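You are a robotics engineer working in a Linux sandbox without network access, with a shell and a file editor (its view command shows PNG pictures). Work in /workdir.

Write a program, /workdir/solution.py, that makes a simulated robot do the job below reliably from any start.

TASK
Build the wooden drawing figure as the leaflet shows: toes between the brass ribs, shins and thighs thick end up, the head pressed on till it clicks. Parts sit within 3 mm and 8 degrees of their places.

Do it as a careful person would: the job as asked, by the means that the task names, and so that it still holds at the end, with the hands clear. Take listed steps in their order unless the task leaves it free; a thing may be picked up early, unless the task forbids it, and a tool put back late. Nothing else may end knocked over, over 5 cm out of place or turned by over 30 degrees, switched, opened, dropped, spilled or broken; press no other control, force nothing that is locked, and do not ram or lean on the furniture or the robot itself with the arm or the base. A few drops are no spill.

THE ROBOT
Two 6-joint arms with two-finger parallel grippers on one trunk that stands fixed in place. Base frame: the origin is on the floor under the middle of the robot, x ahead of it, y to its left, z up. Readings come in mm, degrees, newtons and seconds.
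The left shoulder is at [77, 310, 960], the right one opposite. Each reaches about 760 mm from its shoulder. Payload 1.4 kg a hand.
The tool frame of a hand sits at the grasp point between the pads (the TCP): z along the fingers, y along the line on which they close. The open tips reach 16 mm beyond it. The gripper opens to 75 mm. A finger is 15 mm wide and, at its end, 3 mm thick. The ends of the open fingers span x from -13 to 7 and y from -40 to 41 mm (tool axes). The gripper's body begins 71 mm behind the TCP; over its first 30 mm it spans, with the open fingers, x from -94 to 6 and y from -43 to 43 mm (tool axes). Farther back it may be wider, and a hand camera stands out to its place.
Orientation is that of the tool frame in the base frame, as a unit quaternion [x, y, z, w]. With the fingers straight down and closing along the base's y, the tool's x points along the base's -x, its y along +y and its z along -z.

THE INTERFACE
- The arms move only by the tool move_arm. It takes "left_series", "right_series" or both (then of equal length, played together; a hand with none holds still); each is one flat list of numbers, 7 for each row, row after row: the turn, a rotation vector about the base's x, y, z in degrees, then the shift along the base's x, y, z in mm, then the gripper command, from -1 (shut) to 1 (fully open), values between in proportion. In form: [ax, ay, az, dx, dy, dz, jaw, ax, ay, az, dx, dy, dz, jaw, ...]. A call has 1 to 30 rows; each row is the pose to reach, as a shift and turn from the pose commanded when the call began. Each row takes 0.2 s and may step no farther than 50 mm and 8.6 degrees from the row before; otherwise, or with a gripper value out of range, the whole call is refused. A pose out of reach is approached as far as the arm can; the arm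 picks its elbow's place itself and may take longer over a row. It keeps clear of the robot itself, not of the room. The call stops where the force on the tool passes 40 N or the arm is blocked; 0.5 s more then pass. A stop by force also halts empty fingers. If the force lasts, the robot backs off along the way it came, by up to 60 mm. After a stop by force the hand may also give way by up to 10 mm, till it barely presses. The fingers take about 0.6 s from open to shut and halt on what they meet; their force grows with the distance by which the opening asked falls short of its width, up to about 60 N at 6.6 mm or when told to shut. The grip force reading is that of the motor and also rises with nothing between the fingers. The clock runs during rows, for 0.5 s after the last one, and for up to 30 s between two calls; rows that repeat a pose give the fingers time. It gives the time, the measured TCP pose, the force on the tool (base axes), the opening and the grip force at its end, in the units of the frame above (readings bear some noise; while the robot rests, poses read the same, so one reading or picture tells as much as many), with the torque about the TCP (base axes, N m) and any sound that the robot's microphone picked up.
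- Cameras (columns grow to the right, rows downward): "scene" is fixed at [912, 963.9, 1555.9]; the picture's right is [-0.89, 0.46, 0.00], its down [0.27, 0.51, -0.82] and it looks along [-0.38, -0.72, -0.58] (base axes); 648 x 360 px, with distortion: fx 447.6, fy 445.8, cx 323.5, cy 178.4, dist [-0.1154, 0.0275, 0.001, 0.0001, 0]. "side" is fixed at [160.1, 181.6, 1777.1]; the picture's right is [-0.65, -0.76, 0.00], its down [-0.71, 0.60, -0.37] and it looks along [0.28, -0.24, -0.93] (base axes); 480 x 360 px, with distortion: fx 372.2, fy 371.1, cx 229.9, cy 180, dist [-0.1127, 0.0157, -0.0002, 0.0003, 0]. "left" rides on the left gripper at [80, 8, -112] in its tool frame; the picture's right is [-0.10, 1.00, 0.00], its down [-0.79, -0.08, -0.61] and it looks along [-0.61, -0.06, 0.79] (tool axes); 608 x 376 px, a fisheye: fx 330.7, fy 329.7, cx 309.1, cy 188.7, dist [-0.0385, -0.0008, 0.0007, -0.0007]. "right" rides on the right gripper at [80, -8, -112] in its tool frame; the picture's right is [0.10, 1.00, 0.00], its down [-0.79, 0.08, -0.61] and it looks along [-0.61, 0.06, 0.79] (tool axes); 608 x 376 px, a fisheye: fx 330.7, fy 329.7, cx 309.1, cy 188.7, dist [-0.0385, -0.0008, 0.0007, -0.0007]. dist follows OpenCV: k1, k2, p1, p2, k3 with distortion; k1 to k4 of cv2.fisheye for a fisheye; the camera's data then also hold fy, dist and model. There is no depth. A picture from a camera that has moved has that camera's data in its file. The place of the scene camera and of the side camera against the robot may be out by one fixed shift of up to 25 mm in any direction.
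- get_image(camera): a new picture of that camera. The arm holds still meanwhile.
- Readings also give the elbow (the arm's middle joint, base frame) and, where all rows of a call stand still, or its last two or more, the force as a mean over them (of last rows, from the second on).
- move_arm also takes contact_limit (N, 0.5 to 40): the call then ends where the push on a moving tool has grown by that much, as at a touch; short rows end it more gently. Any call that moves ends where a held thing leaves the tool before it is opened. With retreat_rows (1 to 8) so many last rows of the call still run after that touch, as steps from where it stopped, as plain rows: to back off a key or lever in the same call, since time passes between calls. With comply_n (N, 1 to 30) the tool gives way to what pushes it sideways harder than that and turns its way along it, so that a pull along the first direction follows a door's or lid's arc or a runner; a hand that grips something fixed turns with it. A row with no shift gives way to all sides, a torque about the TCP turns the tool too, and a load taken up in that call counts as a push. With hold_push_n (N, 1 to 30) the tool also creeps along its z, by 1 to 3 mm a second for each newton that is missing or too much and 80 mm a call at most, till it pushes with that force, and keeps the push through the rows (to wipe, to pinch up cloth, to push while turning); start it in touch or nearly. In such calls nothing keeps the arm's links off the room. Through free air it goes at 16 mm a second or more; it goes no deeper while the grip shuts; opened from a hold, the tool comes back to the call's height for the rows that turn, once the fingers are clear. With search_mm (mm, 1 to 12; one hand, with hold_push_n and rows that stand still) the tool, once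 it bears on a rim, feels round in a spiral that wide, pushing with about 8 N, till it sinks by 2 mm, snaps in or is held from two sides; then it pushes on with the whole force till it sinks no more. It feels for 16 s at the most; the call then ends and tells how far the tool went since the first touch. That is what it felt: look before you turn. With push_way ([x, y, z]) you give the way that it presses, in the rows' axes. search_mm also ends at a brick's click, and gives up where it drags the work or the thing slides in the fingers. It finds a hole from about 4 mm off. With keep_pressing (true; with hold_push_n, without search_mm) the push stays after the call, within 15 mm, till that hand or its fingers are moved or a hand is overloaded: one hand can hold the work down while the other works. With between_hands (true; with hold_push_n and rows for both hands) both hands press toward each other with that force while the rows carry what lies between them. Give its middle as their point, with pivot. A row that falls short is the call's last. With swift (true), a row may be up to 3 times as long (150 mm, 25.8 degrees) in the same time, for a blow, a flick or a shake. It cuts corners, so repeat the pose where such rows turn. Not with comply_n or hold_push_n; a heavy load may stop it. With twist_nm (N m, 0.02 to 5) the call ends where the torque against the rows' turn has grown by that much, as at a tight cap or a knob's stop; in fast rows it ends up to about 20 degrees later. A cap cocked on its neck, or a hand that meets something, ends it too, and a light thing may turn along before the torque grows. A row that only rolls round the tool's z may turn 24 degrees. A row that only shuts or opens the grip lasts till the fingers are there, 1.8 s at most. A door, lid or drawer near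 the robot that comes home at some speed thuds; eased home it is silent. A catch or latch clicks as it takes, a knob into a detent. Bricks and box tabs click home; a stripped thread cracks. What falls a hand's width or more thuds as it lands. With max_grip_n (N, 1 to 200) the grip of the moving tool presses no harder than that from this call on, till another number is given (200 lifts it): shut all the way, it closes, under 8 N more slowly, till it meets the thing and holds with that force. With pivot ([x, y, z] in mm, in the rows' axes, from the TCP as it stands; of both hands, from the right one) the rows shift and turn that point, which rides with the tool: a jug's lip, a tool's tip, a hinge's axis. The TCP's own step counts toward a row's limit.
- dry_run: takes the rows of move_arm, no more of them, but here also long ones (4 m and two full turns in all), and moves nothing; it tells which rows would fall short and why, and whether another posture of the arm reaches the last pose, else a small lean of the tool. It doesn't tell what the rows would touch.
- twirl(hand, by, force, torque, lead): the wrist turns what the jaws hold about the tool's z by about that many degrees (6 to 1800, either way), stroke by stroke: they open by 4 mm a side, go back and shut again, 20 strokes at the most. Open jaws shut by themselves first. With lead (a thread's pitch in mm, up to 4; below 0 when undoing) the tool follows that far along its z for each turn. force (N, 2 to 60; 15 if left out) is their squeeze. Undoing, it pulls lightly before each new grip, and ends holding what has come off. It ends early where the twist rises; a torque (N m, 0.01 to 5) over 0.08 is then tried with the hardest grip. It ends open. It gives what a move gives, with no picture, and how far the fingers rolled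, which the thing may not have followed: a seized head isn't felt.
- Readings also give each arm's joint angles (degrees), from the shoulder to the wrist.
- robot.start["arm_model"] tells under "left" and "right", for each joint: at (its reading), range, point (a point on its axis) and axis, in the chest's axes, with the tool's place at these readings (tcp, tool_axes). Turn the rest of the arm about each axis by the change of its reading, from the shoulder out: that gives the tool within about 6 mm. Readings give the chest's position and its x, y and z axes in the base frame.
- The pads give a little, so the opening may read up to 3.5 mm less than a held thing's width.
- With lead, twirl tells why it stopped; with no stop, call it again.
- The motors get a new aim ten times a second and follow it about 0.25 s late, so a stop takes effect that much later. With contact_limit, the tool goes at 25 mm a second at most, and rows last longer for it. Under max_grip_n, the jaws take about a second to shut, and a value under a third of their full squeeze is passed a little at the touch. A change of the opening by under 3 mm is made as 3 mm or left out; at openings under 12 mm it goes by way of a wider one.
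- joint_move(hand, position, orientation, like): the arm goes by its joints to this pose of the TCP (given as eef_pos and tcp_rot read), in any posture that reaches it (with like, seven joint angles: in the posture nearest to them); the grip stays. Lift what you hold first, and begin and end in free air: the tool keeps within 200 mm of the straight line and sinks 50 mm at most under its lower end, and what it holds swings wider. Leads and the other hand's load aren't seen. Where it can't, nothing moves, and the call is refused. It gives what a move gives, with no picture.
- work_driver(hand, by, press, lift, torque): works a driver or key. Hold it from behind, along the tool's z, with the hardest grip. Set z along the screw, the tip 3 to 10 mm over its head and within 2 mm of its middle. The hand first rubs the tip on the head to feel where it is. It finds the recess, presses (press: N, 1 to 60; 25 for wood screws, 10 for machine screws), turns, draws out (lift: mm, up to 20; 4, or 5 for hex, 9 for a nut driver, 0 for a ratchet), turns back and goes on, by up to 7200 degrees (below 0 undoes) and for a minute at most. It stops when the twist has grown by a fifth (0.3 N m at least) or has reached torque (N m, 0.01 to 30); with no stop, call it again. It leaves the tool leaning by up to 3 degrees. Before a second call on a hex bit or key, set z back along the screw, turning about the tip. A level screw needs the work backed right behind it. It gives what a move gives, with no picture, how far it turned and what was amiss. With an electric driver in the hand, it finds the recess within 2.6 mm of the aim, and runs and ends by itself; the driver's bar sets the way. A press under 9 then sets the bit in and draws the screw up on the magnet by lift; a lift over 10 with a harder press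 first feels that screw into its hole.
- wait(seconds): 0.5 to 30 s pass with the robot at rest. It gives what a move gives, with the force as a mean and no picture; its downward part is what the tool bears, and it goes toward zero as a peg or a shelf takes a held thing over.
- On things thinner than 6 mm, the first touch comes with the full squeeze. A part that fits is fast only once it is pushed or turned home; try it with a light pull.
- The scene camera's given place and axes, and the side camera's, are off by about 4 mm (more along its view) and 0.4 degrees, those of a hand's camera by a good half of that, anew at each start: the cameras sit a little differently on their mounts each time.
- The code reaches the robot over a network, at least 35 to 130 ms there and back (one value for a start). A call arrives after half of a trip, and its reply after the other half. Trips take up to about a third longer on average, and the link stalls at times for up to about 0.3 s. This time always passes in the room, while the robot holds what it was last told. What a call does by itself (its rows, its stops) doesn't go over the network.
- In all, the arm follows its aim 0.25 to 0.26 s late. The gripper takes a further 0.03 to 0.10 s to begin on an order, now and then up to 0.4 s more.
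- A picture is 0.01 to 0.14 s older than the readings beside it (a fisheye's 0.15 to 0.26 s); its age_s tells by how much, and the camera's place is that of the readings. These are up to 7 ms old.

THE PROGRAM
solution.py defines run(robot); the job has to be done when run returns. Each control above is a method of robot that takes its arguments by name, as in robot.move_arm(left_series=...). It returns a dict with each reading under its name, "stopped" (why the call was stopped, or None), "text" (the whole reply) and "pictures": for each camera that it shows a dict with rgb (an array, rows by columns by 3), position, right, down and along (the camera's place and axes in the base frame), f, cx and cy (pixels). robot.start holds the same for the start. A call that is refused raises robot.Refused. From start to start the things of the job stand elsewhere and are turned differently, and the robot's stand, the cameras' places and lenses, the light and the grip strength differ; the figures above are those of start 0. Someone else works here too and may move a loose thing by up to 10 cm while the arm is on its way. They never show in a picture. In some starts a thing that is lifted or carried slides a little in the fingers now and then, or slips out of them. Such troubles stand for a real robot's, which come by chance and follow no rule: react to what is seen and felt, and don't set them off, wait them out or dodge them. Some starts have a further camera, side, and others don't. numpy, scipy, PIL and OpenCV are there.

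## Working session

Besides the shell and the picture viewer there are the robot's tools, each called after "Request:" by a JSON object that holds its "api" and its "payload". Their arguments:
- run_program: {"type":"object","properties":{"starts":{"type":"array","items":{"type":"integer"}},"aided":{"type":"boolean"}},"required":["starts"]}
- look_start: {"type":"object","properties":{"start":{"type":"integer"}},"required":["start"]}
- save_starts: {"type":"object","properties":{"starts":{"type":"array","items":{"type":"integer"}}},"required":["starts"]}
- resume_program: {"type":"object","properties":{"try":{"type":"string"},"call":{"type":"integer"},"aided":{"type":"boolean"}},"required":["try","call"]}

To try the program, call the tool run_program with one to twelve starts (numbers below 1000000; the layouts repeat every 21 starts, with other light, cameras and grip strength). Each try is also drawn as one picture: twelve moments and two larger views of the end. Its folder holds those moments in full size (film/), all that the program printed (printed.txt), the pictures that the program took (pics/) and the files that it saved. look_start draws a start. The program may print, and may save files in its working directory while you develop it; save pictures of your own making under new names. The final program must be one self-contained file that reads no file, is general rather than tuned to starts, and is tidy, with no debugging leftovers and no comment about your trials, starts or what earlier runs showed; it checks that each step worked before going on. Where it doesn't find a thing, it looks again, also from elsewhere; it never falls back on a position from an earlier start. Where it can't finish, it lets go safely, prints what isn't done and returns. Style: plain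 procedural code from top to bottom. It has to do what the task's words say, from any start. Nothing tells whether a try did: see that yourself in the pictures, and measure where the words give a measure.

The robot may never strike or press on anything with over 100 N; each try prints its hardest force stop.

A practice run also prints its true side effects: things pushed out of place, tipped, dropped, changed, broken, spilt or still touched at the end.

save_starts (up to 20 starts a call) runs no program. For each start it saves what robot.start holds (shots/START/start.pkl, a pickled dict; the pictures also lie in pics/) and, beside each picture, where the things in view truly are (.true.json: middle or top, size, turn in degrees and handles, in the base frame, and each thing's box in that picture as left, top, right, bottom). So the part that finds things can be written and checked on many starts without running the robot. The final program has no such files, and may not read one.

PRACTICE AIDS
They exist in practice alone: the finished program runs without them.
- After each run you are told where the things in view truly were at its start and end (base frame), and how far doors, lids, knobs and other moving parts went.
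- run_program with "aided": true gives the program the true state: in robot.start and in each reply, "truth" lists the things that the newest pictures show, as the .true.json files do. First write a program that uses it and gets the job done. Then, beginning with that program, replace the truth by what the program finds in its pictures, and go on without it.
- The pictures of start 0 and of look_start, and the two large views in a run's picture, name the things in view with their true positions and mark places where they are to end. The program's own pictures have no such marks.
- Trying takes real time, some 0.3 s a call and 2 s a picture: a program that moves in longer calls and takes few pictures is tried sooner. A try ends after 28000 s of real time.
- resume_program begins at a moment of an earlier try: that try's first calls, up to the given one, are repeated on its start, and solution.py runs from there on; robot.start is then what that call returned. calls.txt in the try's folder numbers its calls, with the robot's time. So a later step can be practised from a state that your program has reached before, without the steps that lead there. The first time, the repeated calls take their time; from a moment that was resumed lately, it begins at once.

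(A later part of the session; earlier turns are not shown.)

```bash
cd /workdir && cat src/e_fit.py src/f_find.py
```

```text
# ---------------------------------------------------------------- finding poses in pictures

def in_the_way(view, others):
    hands = hand_solids(view.hand, view.width) + view.other_hand
    return [(form, T, 1.5) for form, T in hands] + [(other.form, other.T, 0.3) for other in others]


def edge_rates(item, view, others):
    """The item's outline in a view, how its shifts and turns move that outline, and the weight of each sample."""
    points, pixels, normals, lengths = outline(item.form, item.T, view, in_the_way(view, [other for other in others if other is not item]))
    rates = pixel_rates(view, points, normals)
    return points, pixels, normals, np.c_[rates, np.radians(np.cross(points - middle(item), rates))], lengths / (1.5 + (rates ** 2).sum(1))


def offset_of(item, view, others, reach):
    """The shift across the line of sight, of up to reach mm, with which an item's outline fits a view best."""
    points, pixels, normals, _, weights = edge_rates(item, view, others)
    shifts = lattice(*[np.arange(-reach, reach + 0.1, 0.5)] * 2) @ np.linalg.svd([middle(item) - view.T[:3, 3]])[2][1:]
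    moved = pixels + np.tensordot(shifts, project(view, points + np.eye(3)[:, None]) - pixels, 1)
    return shifts[((edge_match(blurred(view.edges, 1), moved, normals) @ weights) * (1 - 0.1 * (norm(shifts) / reach) ** 2)).argmax()]


def fit(items, views, others=(), doubt=((5, 5, 5, 20, 20, 20),), drift=(0.3,), spreads=(2.5, 2, 1.5, 1, 1, 0.8), reach=0):
    """Moves the items till their edges lie on those of the pictures. doubt: for each item, how far it may be off (mm along and degrees about
    the base's axes); drift: how far each view's place may be off; reach: how far to seek the first item. Gives the views as corrected."""
    prior = np.r_[np.broadcast_to(doubt, (len(items), 6)), np.outer(np.broadcast_to(drift, len(views)), (1, 1, 1, 0.12, 0.12, 0.12))].ravel() ** -2.0
    x, views, others = np.zeros(len(prior)), [SimpleNamespace(**vars(view)) for view in views], (*items, *others)
    for view, own in zip(views, x.reshape(-1, 6)[len(items):] if reach else []):
        own[:3] = -offset_of(items[0], view, others, reach)
        view.T, view.hand = pose(own[:3]) @ np.array([view.T, view.hand])
    for spread in spreads:
        normal, pull = np.diag(prior), -prior * x
        for k, item in enumerate(items):
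            for v, view in enumerate(views, len(items)):
                points, pixels, normals, rates, weights = edge_rates(item, view, others)
                if len(points) > 4:
                    offsets, trust = nearest_edges(view, pixels, normals, spread)
                    rates = np.c_[rates, -rates[:, :3], -np.radians(np.cross(points - view.T[:3, 3], rates[:, :3]))]
                    own = np.r_[6 * k:6 * k + 6, 6 * v:6 * v + 6]
                    normal[np.ix_(own, own)] += rates.T * (weights * trust) @ rates
                    pull[own] += rates.T * (weights * trust) @ offsets
        change = np.linalg.solve(normal, pull)
        x += change
        for item, step in zip(items, change.reshape(-1, 6)):
            item.T = turned_about(middle(item), step[3:], step[:3]) @ item.T
        for view, step in zip(views, change.reshape(-1, 6)[len(items):]):
            view.T, view.hand = turned_about(view.T[:3, 3], step[3:], step[:3]) @ np.array([view.T, view.hand])
    return views


def agreement(item, views, others=()):
    """For each view: the mean match of the item's outline with its edges, and the outline's length in pixels."""
    result = np.zeros((len(views), 2))
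    for row, view in zip(result, views):
        _, pixels, normals, lengths = outline(item.form, item.T, view, in_the_way(view, others))
        if len(pixels):
            row[:] = np.average(np.max([edge_match(view.edges, pixels + k * normals, normals) for k in (-1, 0, 1)], 0), weights=lengths), lengths.sum()
    return result


LOOKS = (spin("z", 137.508 * np.arange(200)) @ spin("y", np.degrees(np.arccos(np.linspace(-0.995, 0.995, 200)))))[:, :3, 2]


@cache
def silhouettes(kind):
    """For each direction of view: evenly spread samples of the outline, as points, directions and the length that each stands for."""
    form, rows = FORMS[kind], []
    count = int(np.clip(form.radius, 20, 64))
    for look in LOOKS:
        chosen = edges_seen(form, form.middle + 400 * look)
        way = np.cumsum(norm(np.cross(form.along[chosen], look)))
        chosen = chosen[np.searchsorted(way, (np.arange(count) + 0.5) / count * way[-1])]
        rows.append(np.c_[form.points[chosen], unit(form.along[chosen]) * way[-1] / count])
    return np.float32(rows)


def clues(view, blur):
    """For each pixel: its edge, blurred, whether it counts, and its brightness."""
    if blur not in view.fields:
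        counts = view.free.copy()
        for form, T in view.other_hand:
            for piece in form.pieces:
                cv2.fillConvexPoly(counts, cv2.convexHull(np.int32(project(view, carry(T, piece)))), 0)
        for item in view.known:
            _, pixels, normals, lengths = outline(item.form, item.T, view)
            half = normals[:, ::-1] * (1, -1) * lengths[:, None] / 2
            cv2.polylines(counts, np.int32(np.stack([pixels - half, pixels + half], 1) + 0.5), False, 0, 2)
        edges = blurred(view.edges * counts[..., None], blur) * (1 + 0.64 * blur ** 2) ** 0.5
        view.fields[blur] = np.dstack([edges, counts, view.tones[..., 0]])
    return view.fields[blur]


def evidence(kind, poses, views, blur):
    """For each pose: the length of outline, in pixels, that the views confirm, less a price for each pixel that they should. Dark bores add to it."""
    total, form, undo = 0, FORMS[kind], inv(poses)
    for view in views:
        eyes, local = carry(undo, view.T[:3, 3]), np.float32(inv(view.T) @ poses)
        rows = silhouettes(kind)[((eyes - form.middle) @ LOOKS.T).argmax(1)]
        points = rows[..., :3] @ np.swapaxes(local[:, :3, :3], 1, 2) + local[:, None, :3, 3]
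        pixels = through_lens(view, points)
        dx, dy = np.moveaxis(through_lens(view, points + rows[..., 3:] @ np.swapaxes(local[:, :3, :3], 1, 2)) - pixels, -1, 0)
        a, b, counts, _ = np.moveaxis(sample(clues(view, blur), pixels), -1, 0)
        length = np.hypot(dx, dy) + 1e-6
        total = total + ((a * (dy * dy - dx * dx) - 2 * b * dx * dy) / length - 0.2 * counts * length).sum(1)
        for x, z, radius in form.holes:
            facing = np.maximum(unit(eyes - (x, 0, z))[:, 2] * (1 if z else -1) - 0.2, 0)
            around = sample(clues(view, blur), through_lens(view, carry(local, lathe((z, 0), (z, radius + 2.2), at=(x, 0, 0), sides=5)[4:])))
            darker = np.clip((around[:, 1:, 3].mean(1) - around[:, 1:, 3].std(1) - around[:, 0, 3]) / 0.15, -1, 1)
            total += 4 * radius * view.f[0] / norm(eyes) * facing * darker * around[..., 2].min(1)
    return total


def without(views, items):
    """Copies of the views in which the outlines of these things don't count."""
    return [SimpleNamespace(**vars(view) | {"known": items, "fields": {}}) for view in views]


def search(kind, poses, views, shift, turn, keep=4):
    """A random search with shrinking steps (mm, degrees) for the best pose. The poses to begin with come in groups; the best of a few groups are tried."""
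    def moved(steps):
        return turned_about(carry(poses, FORMS[kind].middle), steps[..., 3:], steps[..., :3]) @ poses

    dice, poses = np.random.default_rng(0), poses.reshape(len(poses), -1, 4, 4)
    scores = evidence(kind, poses.reshape(-1, 4, 4), views, 2).reshape(len(poses), -1)
    poses = poses[np.arange(len(poses)), scores.argmax(1)][np.argsort(-scores.max(1))[:keep]]
    for size, blur in ((1, 2), (0.8, 2), (0.6, 1.3), (0.5, 1.3), (0.4, 1.3), (0.3, 0.8), (0.2, 0.8), (0.15, 0.8)):
        steps = size * dice.normal(size=(48, len(poses), 6)) * np.r_[np.broadcast_to(shift, 3), np.broadcast_to(turn, 3)]
        scores = evidence(kind, moved(steps).reshape(-1, 4, 4), views, blur).reshape(48, -1)
        poses = moved(np.take_along_axis(steps, np.argsort(-scores, 0)[:5, :, None], 0).mean(0))
    return poses[evidence(kind, poses, views, 0.8).argmax()]


# ---------------------------------------------------------------- finding everything on the table

def table_grid(step):
    return np.dstack(np.meshgrid(np.arange(170, 1000, step), np.arange(-850, 851, step), indexing="ij")).astype(float)


def mosaic(views, step, height, picture):
    """A map of the table: the mean over the views of picture(view, the cells' pixels), near views counting more."""
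    grid, total, weights = table_grid(step), 0, 0.1
    points = np.dstack([grid, np.broadcast_to(height, grid.shape[:2])])
    for view in views:
        pixels = project(view, points)
        weight = (cv2.erode(sample(view.free, pixels), np.ones((3, 3))) * (300 / norm(points - view.T[:3, 3])) ** 2)[..., None]
        total, weights = total + weight * np.atleast_3d(picture(view, pixels)), weights + weight
    return np.float32(total / weights)


def flat_edges(views, step, height):
    return mosaic(views, step, height, lambda view, pixels: edge_field(sample(view.tones, pixels)))


def peaks(heights, apart, count):
    """Row and column of a map's highest peaks."""
    found = np.argwhere(heights == ndimage.maximum_filter(heights, apart))
    return found[np.argsort(-heights[tuple(found.T)])[:count]]


def footprints(kind, edges, height, yaws):
    """Poses on the table in which a big thing's lowest edges best fit the table's map of edges (4 mm a cell)."""
    form, scores = FORMS[kind], []
    low = (form.points[:, 2] == 0) & (np.abs(form.points[:, :2] / form.corners[:, :2].max(0)) > 0.7).any(1)
    reach = int(form.radius / 4) + 3
    for T in spin("z", yaws):
        kernel, along = np.zeros((2 * reach + 1,) * 2, complex), carry(T, form.along[low]) @ (1, 1j, 0)
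        np.add.at(kernel, tuple(np.round(carry(T, form.points[low])[:, :2].T / 4).astype(int) + reach), np.conj(along) ** 2 / np.abs(along))
        scores.append(blurred(cv2.filter2D(edges[..., 0], -1, kernel.real) + cv2.filter2D(edges[..., 1], -1, kernel.imag), 1))
    best = tuple(peaks(np.max(scores, 0), 7, 100).T)
    return pose(np.c_[table_grid(4)[best], np.full(len(best[0]), height)]) @ spin("z", yaws[np.argmax(scores, 0)[best]])


def find_pair(kind, poses, views):
    """The two things of a kind, from poses near which they may stand."""
    found = []
    for _ in range(2):
        item = thing(kind, search(kind, poses, views, 5, (0.4, 0.4, 1.5), keep=2))
        fit([item], views, doubt=(10, 10, 10, 1.5, 1.5, 5), drift=3, spreads=(5, 3, 2, 1.5, 1))
        poses = poses[norm(poses[:, :2, 3] - item.T[:2, 3]) > 1.3 * item.form.radius]
        found.append(item)
    return found


def level(arms, views):
    """Finds the mats and moves each shoulder so that its camera sees them level and in the same places. Gives the mats."""
    height = max(np.arange(660, 830, 5), key=lambda z: (flat_edges(views, 10, z) ** 2).sum())
    mats = find_pair("mat", footprints("mat", flat_edges(views, 4, height), height - 8, np.arange(0, 180, 3))[:15], views)
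    flat = [thing("mat", pose((*mat.T[:2, 3], mats[0].T[2, 3])) @ spin("z", heading_of(mat.T))) for mat in mats]
    for arm in arms:
        own, seen = [view for view in views if view.arm is arm], [thing("mat", mat.T) for mat in mats]
        fit(seen, own, doubt=(10, 10, 10, 1, 1, 1), spreads=(6, 4, 3, 2, 1.5, 1, 1))
        here, there = [np.vstack([carry(mat.T, mat.form.corners) for mat in pair]) for pair in (seen, flat)]
        turn = Rotation.align_vectors(there - there.mean(0), here - here.mean(0))[0].as_rotvec(degrees=True)
        change = turned_about(here.mean(0), turn, there.mean(0) - here.mean(0))
        arm.base = change @ arm.base
        for view in own:
            view.T, view.hand = change @ view.T, change @ view.hand
    return flat


def find_leaflets(world, views):
    poses = footprints("leaflet", flat_edges(views, 4, world.table), world.table, np.arange(-45, 46, 3))
    poses = poses[poses[:, 0, 3] > min(mat.T[0, 3] for mat in world.mats) + 100]
    return find_pair("leaflet", np.vstack([poses, poses @ spin("z", 180)]), views)


def find_stand(world, views):
    poses = footprints("stand", flat_edges(views, 4, world.table + 12), world.table, np.zeros(1))[:6]
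    poses = (poses[:, None] @ spin("z", np.arange(0, 180, 6))).reshape(-1, 4, 4)
    stand = thing("stand", search("stand", poses, views, 3, (0.3, 0.3, 4)))
    fit([stand], views, doubt=(5, 5, 5, 0.5, 0.5, 5), drift=0.7)
    either = stand.T @ spin("z", [0, 180])
    stand.T = either[evidence("ribs", either, views, 0.8).argmax()]
    return stand


def surface(world, places):
    """The height of the table or the mat under each place."""
    on_mat = [distance_to(mat.form, carry(inv(mat.T), np.insert(places[..., :2], 2, world.table + 4, -1))) < 0 for mat in world.mats]
    return world.table + 9 * np.any(on_mat, 0)


def standing_out(world, views):
    """A map, 2 mm a cell, of where something small differs from its surroundings."""
    def contrast(view, pixels):
        return sample(np.clip(norm(view.tones - tones(cv2.medianBlur(view.rgb, 51))) / 0.25 - 0.2, 0, 1), pixels)

    grid = table_grid(2)
    marks = mosaic(views, 2, surface(world, grid) + 6, contrast)[..., 0]
    for item in world.leaflets + [world.stand]:
        marks[distance_to(item.form, (grid - item.T[:2, 3]) @ item.T[:2, :3] * (1, 1, 0) + UP) < 3] = 0
    return cv2.morphologyEx(marks, cv2.MORPH_OPEN, cv2.getStructuringElement(cv2.MORPH_ELLIPSE, (7, 7)))


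def blobs(world, marks, size):
    spots = table_grid(2)[tuple(peaks(blurred(marks, size / 2) - 0.6 * blurred(marks, 1.5 * size) - (marks < 0.2), 7, 300).T)]
    spots = spots[spots[:, 0] < max(leaflet.T[0, 3] for leaflet in world.leaflets)][:50]
    return np.c_[spots, surface(world, spots)]


def best_views(views, point, count):
    """The views that show a point largest."""
    ranked = sorted(views, key=lambda view: norm(view.T[:3, 3] - point))
    return [view for view in ranked if sample(view.free, project(view, point + 10 * np.eye(3))).all()][:count]


@cache
def lying(kind):
    """Poses of a part with its lowest point at the height 0 and its middle above the origin."""
    form = FORMS[kind]
    turns = np.vstack([spin("z", np.arange(0, 360, 18) if any(tilt) or kind not in ROUND else [0]) @ pose(turn=tilt) for tilt in RESTS[kind]])
    return pose(np.c_[-carry(turns, form.middle)[:, :2], -carry(turns, form.corners)[..., 2].min(1)]) @ turns


def overlap(a, b):
    """How deep two things seem to be in each other."""
    return -min(distance_to(p.form, carry(inv(p.T) @ q.T, np.vstack([q.form.cloud, q.form.middle]))).min() for p, q in ((a, b), (b, a)))


def lowest(item):
    return carry(item.T, item.form.corners)[:, 2].min()


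def resting(world, kind, place, step):
    """Poses in which a part may rest near a place, grouped by how it is turned."""
    levels = np.unique(surface(world, place[:2] + lattice((-12, 12), (-12, 12))))
    places = lattice(place[0] + step * np.arange(-1, 2), place[1] + step * np.arange(-1, 2), levels)
    return pose(places) @ lying(kind)[:, None]


def find_parts(world, views, kinds, known):
    """Tries each kind of part at each blob, and keeps the best fits that don't overlap."""
    marks, views = standing_out(world, views), without(views, world.mats + known)
    candidates, found = [], []
    for kind in sorted(set(kinds)):
        size = 5 if kind in ROUND + ("rack",) else 10
        spots = [(resting(world, kind, spot, 1 + 0.4 * size), near, 3 + sum(view.f[0] / norm(view.T[:3, 3] - spot) for view in near))
                 for spot in blobs(world, marks, size) if len(near := best_views(views, spot, 8)) > 3]
        rough = [evidence(kind, poses.reshape(-1, 4, 4), near[:5], 2).max() for poses, near, _ in spots]
        for k in np.argsort(rough)[::-1][:6 + 5 * kinds.count(kind)]:
            poses, near, scale = spots[k]
            item = thing(kind, search(kind, poses, near, 2, 2 if kind == "rack" else 9, keep=6))
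            if -5 < lowest(item) - world.table < 14:
                candidates.append((evidence(kind, item.T[None], near, 0.8)[0] / scale, item))
    for score, item in sorted(candidates, key=lambda entry: -entry[0]):
        item.score = score
        if score > 0 and all(overlap(item, other) < 2.5 for other in found + known):
            found.append(item)
    return found
```

```bash
cd /workdir && cat src/g_plan.py
```

```text
# ---------------------------------------------------------------- keeping clear of things

FOREARM = shape([box((-95, -25), (-38, 38), (-35, 275)), box((-40, 38), (-42, 42), (-40, 40))], step=10)
WRIST = shape([box((-75, 35), (-38, 38), (-32, 106))], step=10)
TRUNK = SimpleNamespace(form=shape([box((-60, 125), (-400, 400), (600, 915))], step=25), T=np.eye(4))
MAT_EDGE = shape([box((-127, 127), (-112, 112), (-20, 9))], step=6)


def body(arm, q, opening):
    """The arm's solids at these joint angles, the fingers first."""
    frames = links(arm, q)
    return hand_solids(frames[6], opening) + [(CAMERA, frames[6]), (WRIST, frames[3]), (FOREARM, frames[2])]


def as_things(solids):
    return [SimpleNamespace(form=form, T=T) for form, T in solids]


def other_arm(world, arm):
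    return world.arms[arm is world.arms[0]]


def arm_things(arm):
    return as_things(body(arm, joints_now(arm), arm.width) + ([(arm.held.form, hand_pose(arm) @ arm.held.in_hand)] if arm.held else []))


def standing(world, but=None):
    return [item for item in world.leaflets + world.fixed + [world.stand] + world.built + world.loose if item is not but]


def gaps(solids, obstacles, far=20.0):
    """For each posture in a stack: the least distance between the solids and the obstacles, up to far."""
    least = np.full(len(solids[0][1]), far)
    middles, radii = np.array([middle(other) for other in obstacles]), np.array([other.form.radius for other in obstacles])
    for form, T in solids:
        near = distance_to(form, carry(inv(T), middles)) - radii < least[:, None]
        for k in np.flatnonzero(near.any(0)):
            rows = np.flatnonzero(near[:, k])
            relative = inv(obstacles[k].T) @ T[rows]
            for a, b, M in ((form, obstacles[k].form, relative), (obstacles[k].form, form, inv(relative))):
                points = carry(M, a.cloud)
                close = np.nonzero(np.maximum(b.bounds[0] - points, points - b.bounds[1]).max(-1) < least[rows, None])
                np.minimum.at(least, rows[close[0]], distance_to(b, points[close]))
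    return least


def bottoms(solids):
    return np.min([(T[..., 2, :3] @ form.corners.T).min(-1) + T[..., 2, 3] for form, T in solids], 0)


def ground_gaps(world, solids):
    return np.minimum(bottoms(solids) - world.table, gaps(solids, as_things([(MAT_EDGE, mat.T) for mat in world.mats])))


def room(world, arm, q, opening, obstacles):
    """The arm's clearance in each posture. Its fingertips may go nearer to the table than the rest."""
    solids = body(arm, q, opening)
    return np.min([gaps(solids, obstacles + [TRUNK]), ground_gaps(world, solids[:2]) + 2.5, ground_gaps(world, solids[2:]) - 1.5], 0)


def travel_room(world, arm, q):
    other = arm_things(other_arm(world, arm))
    least = np.minimum(room(world, arm, q, arm.width, standing(world)), gaps(body(arm, q, arm.width), other, 45.0) - 25)
    if arm.held:
        load = [(arm.held.form, tool(arm, q) @ arm.held.in_hand)]
        least = np.min([least, gaps(load, standing(world) + other + [TRUNK]), ground_gaps(world, load)], 0)
    return least


def route(world, arm, goal):
    """The shortest way through a few joint postures that keeps clear of everything, or None."""
    ends, dice = np.array([joints_now(arm), goal]), np.random.default_rng(0)
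    hands, end_room = tool(arm, ends), travel_room(world, arm, ends)
    backed = [raised(hands, up) @ pose((0, 0, -back)) for up, back in ((30, 0), (70, 0), (130, 0), (0, 40), (30, 70), (80, 60), (0, 110))]
    spread = np.vstack([joints_for(arm, np.vstack(backed)), for_side(arm, SURVEY), [for_side(arm, HOME)],
                        np.repeat(ends, 25, 0) + dice.normal((0, -15, 0, 0, 0, 0), (15, 12, 15, 20, 15, 25), (50, 6))])
    nodes = np.vstack([ends, spread[freedom(arm, spread) > 2]])
    costs, checked = norm((nodes[:, None] - nodes) * (8, 7, 6, 4, 3, 2)) + 30, set()
    for attempt in range(150):
        lengths, before = sparse.csgraph.dijkstra(costs, indices=1, return_predecessors=True)
        if not np.isfinite(lengths[0]):
            break
        way = [0]
        while way[-1] != 1:
            way.append(before[way[-1]])
        leg = next((leg for leg in zip(way, way[1:]) if leg not in checked), None)
        if leg is None:
            return nodes[way[1:]]
        steps = in_steps(arm, nodes[list(leg)], 10)
        from_ends = norm(tool(arm, steps)[:, None, :3, 3] - hands[:, :3, 3])
        checked.add(leg)
        if (travel_room(world, arm, steps) < np.minimum((end_room - 2 + 0.1 * from_ends).min(1), 15)).any():
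            costs[leg], costs[leg[::-1]] = np.inf, np.inf
            if attempt == 0:
                costs[2 + np.flatnonzero(travel_room(world, arm, nodes[2:]) < 8)] = np.inf
    return None


# ---------------------------------------------------------------- choosing grips

def grips_at(place, headings, width, cost=0.0):
    """Hand poses in a part's frame that close on a place: from all round the line of closing, deep in the jaws or at their tips."""
    return [SimpleNamespace(T=pose(place) @ spin("z", heading) @ spin("y", 180 - pitch) @ pose((-x, 0, -z)), width=width, cost=cost + shallow)
            for heading in headings for pitch in np.arange(-180, 180, 6) for x, z, shallow in ((-1.5, 5, 0), (0, 10, 0.3), (1.2, 12.5, 1))]


GRIPS = {"foot": grips_at((0, -4, 7.5), (90, 270), 18) + grips_at((0, -13.6, 5), (0, 180), 45, 3),
         "shin": grips_at((0, 0, 30.6), [0], 17.4), "ball": grips_at((0, 0, 6.4), [0], 18), "thigh": grips_at((0, 0, 39), [0], 26.4),
         "pelvis": grips_at((0, 0, 12), [0], 29.4) + grips_at((0, 0, 55), (0, 90), 4.8, 0.5), "waist": grips_at((0, 0, 8), [0], 26),
         "chest": grips_at((0, 0, 31), [0], 32.4) + grips_at((0, 0, 56.5), (30, 60, 90, 120, 150), 12.2, 2),
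         "arm": grips_at((15.5, 0, 0), (0, 180), 16.8) + grips_at((0, 0, 7.3), (-50, -25, 0, 25, 50, 130, 155, 180, 205, 230), 21.6, 1),
         "head": grips_at((0, 0, 20), [0], 26.8)}
ALL_ROUND = spin("z", np.arange(0, 360, 15))
SAME = {"foot": spin("z", [0]), "arm": spin("z", [0]), "pelvis": spin("z", [0, 180]), "chest": spin("z", [0, 180]),
        "shin": ALL_ROUND, "thigh": ALL_ROUND, "head": ALL_ROUND,
        **{kind: np.vstack([ALL_ROUND, turned_about(FORMS[kind].middle, OVER) @ ALL_ROUND]) for kind in ("ball", "waist")}}
HOVER, RISE, SLACK = 14, 40, 12


def column(arm, T, top, bottom=0):
    """Joint angles for a straight way down from top to bottom mm above a hand pose, and these heights."""
    heights = np.linspace(top, bottom, int(abs(top - bottom) / 4) + 2)
    return joints_for(arm, raised(T, heights)), heights


@cache
def grip_costs(kind):
    """For each grip: its cost, infinite where the hand would hit the part, and how far a rod can pass through before it meets the hand."""
    grips, rods = GRIPS[kind], np.arange(0, 161, 4)
    costs, lengths = np.zeros(len(grips)), np.zeros(len(grips))
    for k, grip in enumerate(grips):
        solids = [(form, T[None]) for form, T in hand_solids(grip.T, grip.width + SLACK) + [(CAMERA, grip.T)]]
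        costs[k] = grip.cost if gaps(solids, [thing(kind, np.eye(4))], 2.5)[0] >= 2.5 else np.inf
        lengths[k] = rods[np.r_[np.min([distance_to(form, carry(inv(T[0]), rods[:-1, None] * UP)) for form, T in solids], 0) < 4, True].argmax()]
    return costs, lengths


def free_spots(world, item):
    """Roomy places on the table, well inside what is known to be table, where a part could be set down."""
    known = np.vstack([carry(mat.T, mat.form.corners)[:, :2] for mat in world.mats] + [place[None, :2] for place in world.vacated])
    fence, grid = ConvexHull(known).equations, table_grid(15).reshape(-1, 2)
    grid = grid[(grid @ fence[:, :2].T + fence[:, 2]).max(1) < -5]
    levels = surface(world, grid[:, None] + lattice((-1, 0, 1), (-1, 0, 1)) * (12 + min(item.form.radius, 35)))
    grid = np.c_[grid, levels[:, 4]][np.ptp(levels, axis=1) == 0]
    space = np.min([distance_to(other.form, carry(inv(other.T), grid + 8 * UP)) for other in standing(world, item)], 0)
    grid, scores, spots = grid[space > 40], (np.minimum(space, 110) - 0.1 * np.abs(grid[:, 1]) - 0.1 * grid[:, 0])[space > 40], []
    while len(spots) < 8 and len(grid):
        spots.append(grid[scores.argmax()])
        grid, scores = grid[norm(grid - spots[-1]) > 80], scores[norm(grid - spots[-1]) > 80]
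    return spots


def rest_poses(world, item):
    turns = spin("z", [0] if item.kind in ROUND else np.arange(0, 360 / len(SAME[item.kind]), 20))
    return [pose(spot) @ turn @ pose(-item.form.middle * (1, 1, 0)) for spot in free_spots(world, item) for turn in turns if item.kind != "arm"]


def try_hold(world, arm, item, grip, hand, top, threading):
    """Checks the hand's way down to a hold. Gives its cost and how far above the hold the hand has to stop."""
    q, heights = column(arm, hand, top)
    usable = np.minimum.accumulate(freedom(arm, q)) > 3
    if not usable[0]:
        return np.inf, top
    obstacles = standing(world, item) + [thing(item.kind, hand @ inv(grip.T))]
    space = np.minimum.accumulate(room(world, arm, q[usable], grip.width + SLACK, obstacles))
    heights = heights[:np.count_nonzero(space > 2.4)]
    costs = np.where((heights == 0) | threading & (heights <= top - HOVER - 30), 6 / np.minimum(space[:len(heights)], 6) - 1 + 0.03 * heights, np.inf)
    return (costs.min(), heights[costs.argmin()]) if len(heights) else (np.inf, top)


def first_guess(world, item, places, hands, tops):
    """For each arm, place, grip and turn: the cost of the arm's posture there; infinite out of reach or where the table is in the way."""
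    sane = np.isfinite(grip_costs(item.kind)[0])[:, None] & (hands[..., 2, 2] < 0.3)
    floors = np.broadcast_to(surface(world, places[:, :3, 3])[:, None, None], sane.shape)[sane]
    solids, top = hand_solids(hands[sane], 30) + [(CAMERA, hands[sane])], np.broadcast_to(tops[:, None, None], sane.shape)[sane]
    clear = (np.abs(hands[sane][:, 2, 1]) < 0.2) & (bottoms(solids[:2]) > floors - 0.1) & (bottoms(solids[2:]) > world.table + 3.9)
    sane[sane], top = clear | (np.nonzero(sane)[0] == 1), top[clear | (np.nonzero(sane)[0] == 1)]
    costs = np.full((2,) + sane.shape, np.inf)
    for arm, own in zip(world.arms, costs):
        free = np.min([freedom(arm, joints_for(arm, raised(hands[sane], height))) for height in (top, top - RISE)], 0)
        own[sane] = np.where(free > 3, 8 / np.maximum(free, 3), np.inf)
    return costs


def cheapest_chain(costs, grip_cost, detours):
    """The holds (arm, place, grip, turn) of the cheapest carries from place 0 to place 1, and their cost."""
    holds = costs.min(-1) + grip_cost / 2
    onward, legs = np.where(np.arange(holds.shape[1]) == 1, 0, np.inf), []
    for _ in range(detours + 1):
        ahead = holds + onward[:, None]
        total = (holds + ahead.min(1)[:, None]).transpose(1, 0, 2).reshape(len(onward), -1)
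        legs.insert(0, (total.argmin(1), ahead.argmin(1)))
        onward = np.r_[np.inf, np.inf, total.min(1)[2:]]
    here, chain = 0, []
    for choice, target in legs:
        a, g = divmod(choice[here], len(grip_cost))
        chain += [(a, place, g, costs[a, place, g].argmin()) for place in (here, target[a, g])]
        here = target[a, g]
    return chain, total[0].min()


def plan_move(world, item, seat, detours):
    """The cheapest way to get a part to a seat, with so many stops on the table. Gives its first carry, or None."""
    grips, (grip_cost, passes) = GRIPS[item.kind], grip_costs(item.kind)
    places = np.array([item.T, seat_pose(world, seat)] + (rest_poses(world, item) if detours else []))
    tops = np.r_[RISE, seat.lift + HOVER, np.full(len(places) - 2, RISE)]
    hands = places[:, None, None] @ SAME[item.kind] @ np.array([grip.T for grip in grips])[:, None]
    guess = np.zeros(hands.shape[:3])
    guess[1] = 0.02 * np.maximum(seat.lift - passes, 0)[:, None]
    costs, stops = first_guess(world, item, places, hands, tops) + guess, {}
    for _ in range(600):
        chain, cost = cheapest_chain(costs, grip_cost, detours)
        if not np.isfinite(cost):
            break
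        hold = next((hold for hold in chain if hold not in stops), None)
        if hold is None:
            return SimpleNamespace(arm=world.arms[chain[0][0]], item=item, seat=None if detours else seat, grip=grips[chain[0][2]], cost=cost,
                                   start=hands[chain[0][1:]], end=hands[chain[1][1:]], stop=stops[chain[1]], tries=len(stops))
        extra, stops[hold] = try_hold(world, world.arms[hold[0]], item, grips[hold[2]], hands[hold[1:]], tops[hold[1]], hold[1] == 1)
        costs[hold] += max(0.7 * extra - guess[hold[1:]], 0)
    return None


def base_of(world, seat):
    return next(item for item in [world.stand] + world.built if item.kind == seat.base)


def seat_pose(world, seat):
    return base_of(world, seat).T @ seat.T
```

```bash
cd /workdir && cat src/h_look.py src/i_work.py dev/tap.py
```

```text
# ---------------------------------------------------------------- moving and looking closely

class Mishap(Exception):
    pass


def require(condition, trouble):
    if not condition:
        raise Mishap(trouble)


def go(world, arm, goal):
    way = route(world, arm, goal)
    require(way is not None, f"the {arm.name} arm finds no free way")
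    require(follow(arm, way), f"the {arm.name} arm was stopped")


def park(world, arm):
    if np.abs(joints_now(arm) - for_side(arm, HOME)).max() > 5:
        go(world, arm, for_side(arm, HOME))


def glide(arm, *poses, pace=5, **options):
    """Moves the hand in straight lines. Gives the way from the last pose to where the hand has got."""
    path = [hand_pose(arm)]
    for T in poses:
        start, shares = path[-1], np.linspace(0, 1, int(1.1 * norm(T[:3, 3] - path[-1][:3, 3]) / pace) + 2)[1:, None]
        path += list(turned_about(start[:3, 3], shares * turn_of(T @ inv(start)), shares * (T - start)[:3, 3]) @ start)
    q = joints_for(arm, np.array(path[1:]))
    require((freedom(arm, q) > -10).all(), f"the {arm.name} arm can't reach")
    follow(arm, q, pace, **options)
    return (hand_pose(arm) - poses[-1])[:3, 3]


def settle(arm, T, within):
    """Repeats a glide till the hand is that near its pose, sideways. Gives the way from that pose to the hand."""
    for _ in range(5):
        miss = glide(arm, T, pace=3)
        if norm(miss[:2]) < within:
            break
    return miss


def set_jaws(arm, opening, **options):
    arm.opening = min(opening, 75.0)
    send(arm, np.tile(arm.aim, (7, 1)), **options)


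def stances():
    """Hand poses whose camera has the origin in view, beyond the fingertips."""
    heading, pitch, roll, far = lattice(np.arange(0, 360, 15), np.arange(-15, 75, 12), (-25, 0, 25), (175, 215, 270, 350)).T
    return spin("z", heading) @ spin("y", 180 - pitch) @ spin("z", roll) @ pose((-80, 0, 112) - np.outer(far, (-0.375, 0, 0.927)))


STANCES = np.random.default_rng(0).permutation(stances())


def insight(world, arm, eyes, item, spots):
    """For each eye: how much it would tell of the place of some spots on an item, as a 3 x 3 matrix."""
    blockers = [(other.form, other.T, 0.5) for other in standing(world, item)] + [(form, T, 2) for form, T in holding_hand(other_arm(world, arm))]
    share = in_sight(np.tile(spots, (len(eyes), 1)), np.repeat(eyes, len(spots), 0), blockers).reshape(len(eyes), -1).mean(1)
    way = eyes - spots.mean(0)
    return (np.eye(3) - unit(way)[:, :, None] * unit(way)[:, None]) * (share ** 2 * (200 / norm(way)) ** 2)[:, None, None]


def holding_hand(arm):
    return hand_solids(hand_pose(arm), arm.width) + [(CAMERA, hand_pose(arm))] if arm.held else []


def look(world, arm, item, views, also=np.zeros((0, 3))):
    """Takes the picture that adds most to what the views show of an item, and of some further spots."""
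    spots = np.vstack([carry(item.T, item.form.cloud[::len(item.form.cloud) // 30 + 1]), also])
    q = joints_for(arm, pose(spots.mean(0)) @ STANCES)
    q = q[freedom(arm, q) > 5][:250]
    q = q[travel_room(world, arm, q) > 12]
    require(len(q), f"the {arm.name} camera can't get a view of the {item.kind}")
    eyes = np.vstack([(tool(arm, q) @ arm.mount)[:, :3, 3], *[view.T[:3, 3] for view in views]])
    matrices, ways = insight(world, arm, eyes, item, spots), eyes - spots.mean(0)
    gains = np.log(np.linalg.det(matrices[:len(q)] + matrices[len(q):].sum(0) + 0.03 * np.eye(3))) - 0.001 * norm(q - joints_now(arm))
    gains -= 2 * (angle(ways[:len(q), None], ways[len(q):]) < 25).any(1)
    way = next((way for goal in q[np.argsort(-gains)[:6]] if (way := route(world, arm, goal)) is not None), None)
    require(way is not None and follow(arm, way), f"the {arm.name} camera can't get to the {item.kind}")
    view = photograph(arm)
    view.other_hand = holding_hand(other_arm(world, arm))
    return view


def nearest_arm(world, item):
    return min(world.arms, key=lambda arm: norm(middle(item) - arm.base[:3, 3]))


def confirmed(world, item, views):
    """How well the views bear out an item's outline, from 0 to 1."""
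    match, length = agreement(item, views, standing(world, item)).T
    return match @ length / (length.sum() + 10)


def examine(world, item):
    """Settles a loose part's pose from two close views."""
    arm, views = nearest_arm(world, item), []
    park(world, other_arm(world, arm))
    for _ in range(2):
        views.append(look(world, arm, item, views))
    poses = item.T[None] if item.kind == "arm" else np.vstack([resting(world, item.kind, middle(item), 3), [[item.T] * 9]])
    item.T = search(item.kind, poses, without(views, world.mats + standing(world, item)), 1.5, 6, keep=8)
    item.views = fit([item], views, standing(world), doubt=(3, 3, 3, 10, 10, 10), drift=0.7)
    require(confirmed(world, item, item.views) > 0.35, f"the {item.kind} isn't where it was")
    if item.kind in ("ball", "waist") and item.T[2, 2] < 0:
        item.T = item.T @ turned_about(item.form.middle, OVER)
    if angle(item.T[:3, 2], UP) < (15 if item.kind in ROUND else 2.5):
        item.T = turned_about(middle(item), unit(np.cross(item.T[:3, 2], UP)) * angle(item.T[:3, 2], UP)) @ item.T


# ---------------------------------------------------------------- taking, setting down and threading

SQUEEZE = 25


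def take(world, plan):
    arm, item, hand = plan.arm, plan.item, plan.start
    park(world, other_arm(world, arm))
    set_jaws(arm, plan.grip.width + SLACK)
    go(world, arm, joints_for(arm, raised(hand, RISE)))
    before, view = middle(item), photograph(arm)
    view = fit([item], [view] + item.views, standing(world), doubt=(2, 2, 1, 0.1, 0.1, 2), drift=(0.01, 1.5, 1.5), reach=5)[0]
    require(confirmed(world, item, [view]) > 0.3, f"the {item.kind} has moved")
    hand = pose(middle(item) - before) @ hand
    glide(arm, raised(hand, 20))
    settle(arm, raised(hand, 7), 1.2)
    if norm(glide(arm, hand)) > 6:
        glide(arm, raised(hand, RISE))
        raise Mishap(f"the hand met something beside the {item.kind}")
    set_jaws(arm, 0, max_grip_n=SQUEEZE)
    if not -5 < arm.width - plan.grip.width < 2:
        let_go(arm, plan.grip.width, RISE)
        raise Mishap(f"the grip on the {item.kind} failed")
    arm.held, item.in_hand = item, inv(hand_pose(arm)) @ item.T
    world.loose, world.vacated = [other for other in world.loose if other is not item], world.vacated + [middle(item)]
    glide(arm, raised(hand_pose(arm), RISE), pace=8)


def let_go(arm, width, rise):
    set_jaws(arm, width + SLACK)
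    arm.held = None
    glide(arm, raised(hand_pose(arm), rise), pace=10)


def still_held(arm, plan):
    require(arm.width > plan.grip.width - 6, f"the {plan.item.kind} has slipped out")


def nearest_fit(item, T):
    """Of the poses that are as good as T for a part, the one that it has to turn least for."""
    turns = turn_of(T @ SAME[item.kind] @ inv(item.T))
    k = norm(turns).argmin()
    return turned_about(T[:3, 3], -turns[k] * UP * (item.kind in ROUND)) @ T @ SAME[item.kind][k]


def sight_in(world, arm, seat):
    """Measures the held part and what it goes on with both cameras. Gives the hand's pose for the part in its seat."""
    item, base, helper = arm.held, base_of(world, seat), other_arm(world, arm)
    views = [photograph(arm)]
    item.T = views[0].hand @ item.in_hand
    tip = carry(seat_pose(world, seat), np.array([(x, y, seat.lift - z) for x, y in ((-3, 0), (3, 0), (0, -3), (0, 3)) for z in (-1, 5, 10)]))
    for _ in range(2):
        views.append(look(world, helper, item, views, tip))
    park(world, helper)
    drift = (0.01, 1.5, 1.5)
    views = fit([base], views, standing(world) + [item], doubt=(3, 3, 2, 0.3, 0.3, 2), drift=drift, reach=7)
    item.T = search(item.kind, item.T[None], without(views, standing(world)), 1, 3)
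    views = fit([item, base], views, standing(world), doubt=[(2, 2, 2, 6, 6, 6), (2, 2, 1, 0.3, 0.3, 1)], drift=drift)
    require(confirmed(world, base, views) > 0.3, f"the {base.kind} isn't where it was")
    require(confirmed(world, item, views) > 0.3, f"the {item.kind} isn't seen in the hand")
    item.in_hand = inv(views[0].hand) @ item.T
    return nearest_fit(item, seat_pose(world, seat)) @ inv(item.in_hand)


def thread(world, plan):
    arm, item, seat = plan.arm, plan.item, plan.seat
    hand = plan.end
    go(world, arm, joints_for(arm, raised(hand, seat.lift + HOVER)))
    for attempt in range(4):
        still_held(arm, plan)
        hand = sight_in(world, arm, seat)
        hover = raised(hand, seat.lift + HOVER)
        if norm((hover - hand_pose(arm))[:2, 3]) > 6 or norm(turn_of(hover @ inv(hand_pose(arm)))) > 8:
            glide(arm, raised(hover, 8), hover)
            continue
        glide(arm, raised(hand, seat.lift + 7), pace=4)
        settle(arm, raised(hand, seat.lift + 2), 0.7)
        if glide(arm, raised(hand, seat.lift - 8), pace=3)[2] < 3:
            break
        glide(arm, hover)
    else:
        raise Mishap(f"the {item.kind} doesn't go on")
    for height in np.arange(plan.stop + 0.5, seat.lift - 10, 30)[::-1]:
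        if glide(arm, raised(hand, height))[2] > 3:
            break
    let_go(arm, plan.grip.width, (hover - hand_pose(arm))[2, 3])
    item.T = hand @ item.in_hand
    world.built.append(item)


def set_down(world, plan):
    arm, item = plan.arm, plan.item
    go(world, arm, joints_for(arm, raised(plan.end, RISE)))
    still_held(arm, plan)
    glide(arm, plan.end)
    item.T = hand_pose(arm) @ item.in_hand
    let_go(arm, plan.grip.width, RISE)
    world.loose.append(item)


def check_seat(world, item, seat):
    arm, views, base = nearest_arm(world, item), [], base_of(world, seat)
    park(world, other_arm(world, arm))
    set_jaws(arm, 75)
    for _ in range(2):
        views.append(look(world, arm, item, views))
    views = fit([base], views, standing(world), doubt=(3, 3, 2, 0.3, 0.3, 2), drift=0.7, reach=7)
    item.T = nearest_fit(item, seat_pose(world, seat))
    item.T = search(item.kind, item.T[None], without(views, standing(world, item)), 1, 4)
    views = fit([item], views, standing(world), doubt=(2, 2, 2, 5, 5, 8), drift=0.3)
    goal = nearest_fit(item, seat_pose(world, seat))
    return confirmed(world, item, views), (item.T - goal)[:3, 3], turn_of(item.T @ inv(goal))


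def advance(world, open_seats):
    """Brings one part to one of these seats, or at least nearer to it. Gives the seat that is filled."""
    items = [item for item in world.loose if item.kind == open_seats[0].kind]
    for detours in range(3):
        for item in items:
            if not getattr(item, "views", None):
                examine(world, item)
            plans = [plan for seat in open_seats if (plan := plan_move(world, item, seat, detours))]
            if plans:
                plan = min(plans, key=lambda plan: plan.cost)
                take(world, plan)
                item.views = None
                if not plan.seat:
                    return set_down(world, plan)
                thread(world, plan)
                check_seat(world, item, plan.seat)
                return plan.seat
    raise Mishap(f"no grip gets a {open_seats[0].kind} to its place")


def first_look(robot):
    arms = [new_arm(robot, name) for name in ("left", "right")]
    views = survey(arms)
    calibrate(arms, views)
    world = SimpleNamespace(arms=arms, mats=level(arms, views), built=[], vacated=[])
    world.table = world.mats[0].T[2, 3]
    world.leaflets = find_leaflets(world, views)
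    world.stand = find_stand(world, views[len(SURVEY):])
    kinds = [kind for kind in KIT if kind != "arm"] + ["rack"]
    found = find_parts(world, views, kinds, world.leaflets + [world.stand])
    world.loose = [item for kind in sorted(set(kinds)) for item in [item for item in found if item.kind == kind][:kinds.count(kind)]]
    rack = next(item for item in world.loose if item.kind == "rack")
    world.fixed = [thing("holder", rack.T)]
    world.loose = [item for item in world.loose if item is not rack] + [thing("arm", rack.T @ T) for T in ON_RACK]
    return world


def run(robot):
    world = first_look(robot)
    for step in STEPS:
        open_seats = list(step)
        for attempt in range(8):
            if open_seats:
                filled = advance(world, open_seats)
                open_seats = [seat for seat in open_seats if seat is not filled]
    for arm in world.arms:
        park(world, arm)


import pickle as _pickle, time as _time, traceback as _tb, os as _os
np.set_printoptions(precision=1, suppress=True, linewidth=200)
class _Tap:
    def __init__(s, r):
        s.r = r; s.start = r.start; s.Refused = r.Refused; s.log = [('start', {}, s.slim(r.start))]
    def slim(s, r):
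        return {**r, 'pictures': {c: {k: v for k, v in p.items() if k != 'rgb'} for c, p in r.get('pictures', {}).items()}}
    def __getattr__(s, name):
        def call(**k):
            try: r = getattr(s.r, name)(**k)
            except s.Refused as e:
                s.log.append((name, k, str(e))); raise
            s.log.append((name, k, s.slim(r)))
            if name != 'get_image':
                odd = [l for l in r['text'].split('\n') if any(w in l.lower() for w in ('sound', 'heard', 'click', 'thud', 'short by', 'stopped'))]
                if r['stopped'] or odd: _say('   !!', r['stopped'], ' / '.join(odd)[:200])
            return r
        return call
_OUT = open('trace.txt', 'w'); _CPU = {}
def _say(*a): print('%4d' % len(TAP.log), *a, file=_OUT, flush=True)
def _crop(v, items, X, half, size=200):
    z = unit(X - v.T[:3, 3]); x = unit(np.cross(z, UP)); y = np.cross(z, x); g = np.linspace(-half, half, size)
    im = cv2.remap(np.ascontiguousarray(v.rgb[..., ::-1]), project(v, X + g[None, :, None] * x + g[:, None, None] * y).astype(np.float32), None, cv2.INTER_CUBIC)
    for it in items:
        D = outline(it.form, it.T, v, in_the_way(v, [o for o in standing(WORLD) + items if o is not it]))[0] - v.T[:3, 3]; D = D / (D @ z)[:, None] * norm(X - v.T[:3, 3])
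        for a, b in zip(D @ x, D @ y):
            if abs(a) < half and abs(b) < half: cv2.circle(im, (int(round((a / half + 1) / 2 * (size - 1) * 4)), int(round((b / half + 1) / 2 * (size - 1) * 4))), 2, (255, 0, 255), -1, cv2.LINE_AA, 2)
    return im
def _wrap(name, after=None, before=None):
    f = globals()[name]
    def g(*a, **k):
        if before: before(*a, **k)
        t = _time.process_time()
        try: r = f(*a, **k)
        finally: _CPU[name] = _CPU.get(name, 0) + _time.process_time() - t
        if after: after(r, *a, **k)
        return r
    globals()[name] = g
def _pitch(T): return np.degrees(np.arccos(np.clip(-T[2, 2], -1, 1))) * (1 if T[2, 0] < 0 else -1)
def _conf(r, world, item, views):
    import sys
    global WORLD; WORLD = world
    who = sys._getframe(2).f_code.co_name
    _say(f'  {who} {item.kind} conf {r:.2f}', item.T[:3, 3], 'tilt %.1f hd %.1f low %.1f' % (angle(item.T[:3, 2], UP), heading_of(item.T), lowest(item) - surface(world, middle(item))), np.round(agreement(item, views, standing(world, item))[:, 0] * 100).astype(int))
    held = [a.held for a in world.arms if a.held]
    if not (held and item is not held[0]):
        its = [item] + ([b for b in [world.stand] + world.built if b.kind in ('stand', 'pelvis', 'chest') and b is not item] if who in ('sight_in', 'check_seat') else [])
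        X = middle(item) - (8 * UP if held else 0)
        cv2.imwrite('v%04d_%s_%s.jpg' % (len(TAP.log), who, item.kind), np.hstack([_crop(v, its, X, max(item.form.radius * 1.1, 14) + (14 if held else 4)) for v in views]), [1, 92])
def _slim(world):
    import copy
    memo = {id(a.robot): None for a in world.arms}
    for f in list(FORMS.values()) + list(FINGERS.values()) + [PALM, CAMERA]: memo[id(f)] = None
    for a in world.arms: memo[id(getattr(a, 'view', 0))] = None
    for it in world.loose + world.built + [a.held for a in world.arms if a.held]: memo[id(getattr(it, 'views', 0))] = None
    return copy.deepcopy(world, memo)
def _adv(world, seats, *a):
    _say('== advance', seats[0].kind, len(seats)); _pickle.dump(_slim(world), open('w%04d.pkl' % (len(TAP.log) - 1), 'wb'))
_wrap('confirmed', _conf)
_wrap('advance', before=_adv)
_wrap('take', before=lambda w, p: _say(f' take {p.item.kind} {p.arm.name} pitch {_pitch(p.start):.0f}>{_pitch(p.end):.0f} w {p.grip.width} stop {p.stop:.0f} cost {p.cost:.1f}', 'seat' if p.seat else 'REST', p.end[:3, 3]),
      after=lambda r, w, p: _say('  width %.1f' % p.arm.width))
_wrap('glide', lambda r, arm, *P, **k: _say('   glide to z %.1f miss' % P[-1][2, 3], r))
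def _si(world, arm, seat): world._old = arm.held.in_hand
_wrap('sight_in', before=_si, after=lambda r, w, arm, seat: _say('  in hand', carry(arm.held.in_hand, arm.held.form.middle) - carry(w._old, arm.held.form.middle), turn_of(arm.held.in_hand @ inv(w._old)), 'fix', (raised(r, seat.lift + HOVER) - hand_pose(arm))[:3, 3], turn_of(r @ inv(hand_pose(arm)))))
_wrap('check_seat', lambda r, *a: _say('  SEAT', a[1].kind, r))
for _n in ('route', 'look', 'fit', 'search', 'plan_move', 'first_look', 'photograph'): _wrap(_n)
_run = run
def run(robot):
    global TAP
    TAP = _Tap(robot); t = _time.time()
    try: _run(TAP)
    except Exception: _say(_tb.format_exc()); print(_tb.format_exc()[-300:])
    _pickle.dump(TAP.log, open('log.pkl', 'wb')); _say('real %.0f cpu %.0f' % (_time.time() - t, _time.process_time()), {k: round(v) for k, v in _CPU.items()})
def _load(robot, path):
    global WORLD
    WORLD = w = _pickle.load(open(path, 'rb'))
    for it in w.mats + w.leaflets + w.fixed + [w.stand] + w.built + w.loose + [a.held for a in w.arms if a.held]: it.form = FORMS[it.kind]
    for a in w.arms: a.robot = robot
    return w
```

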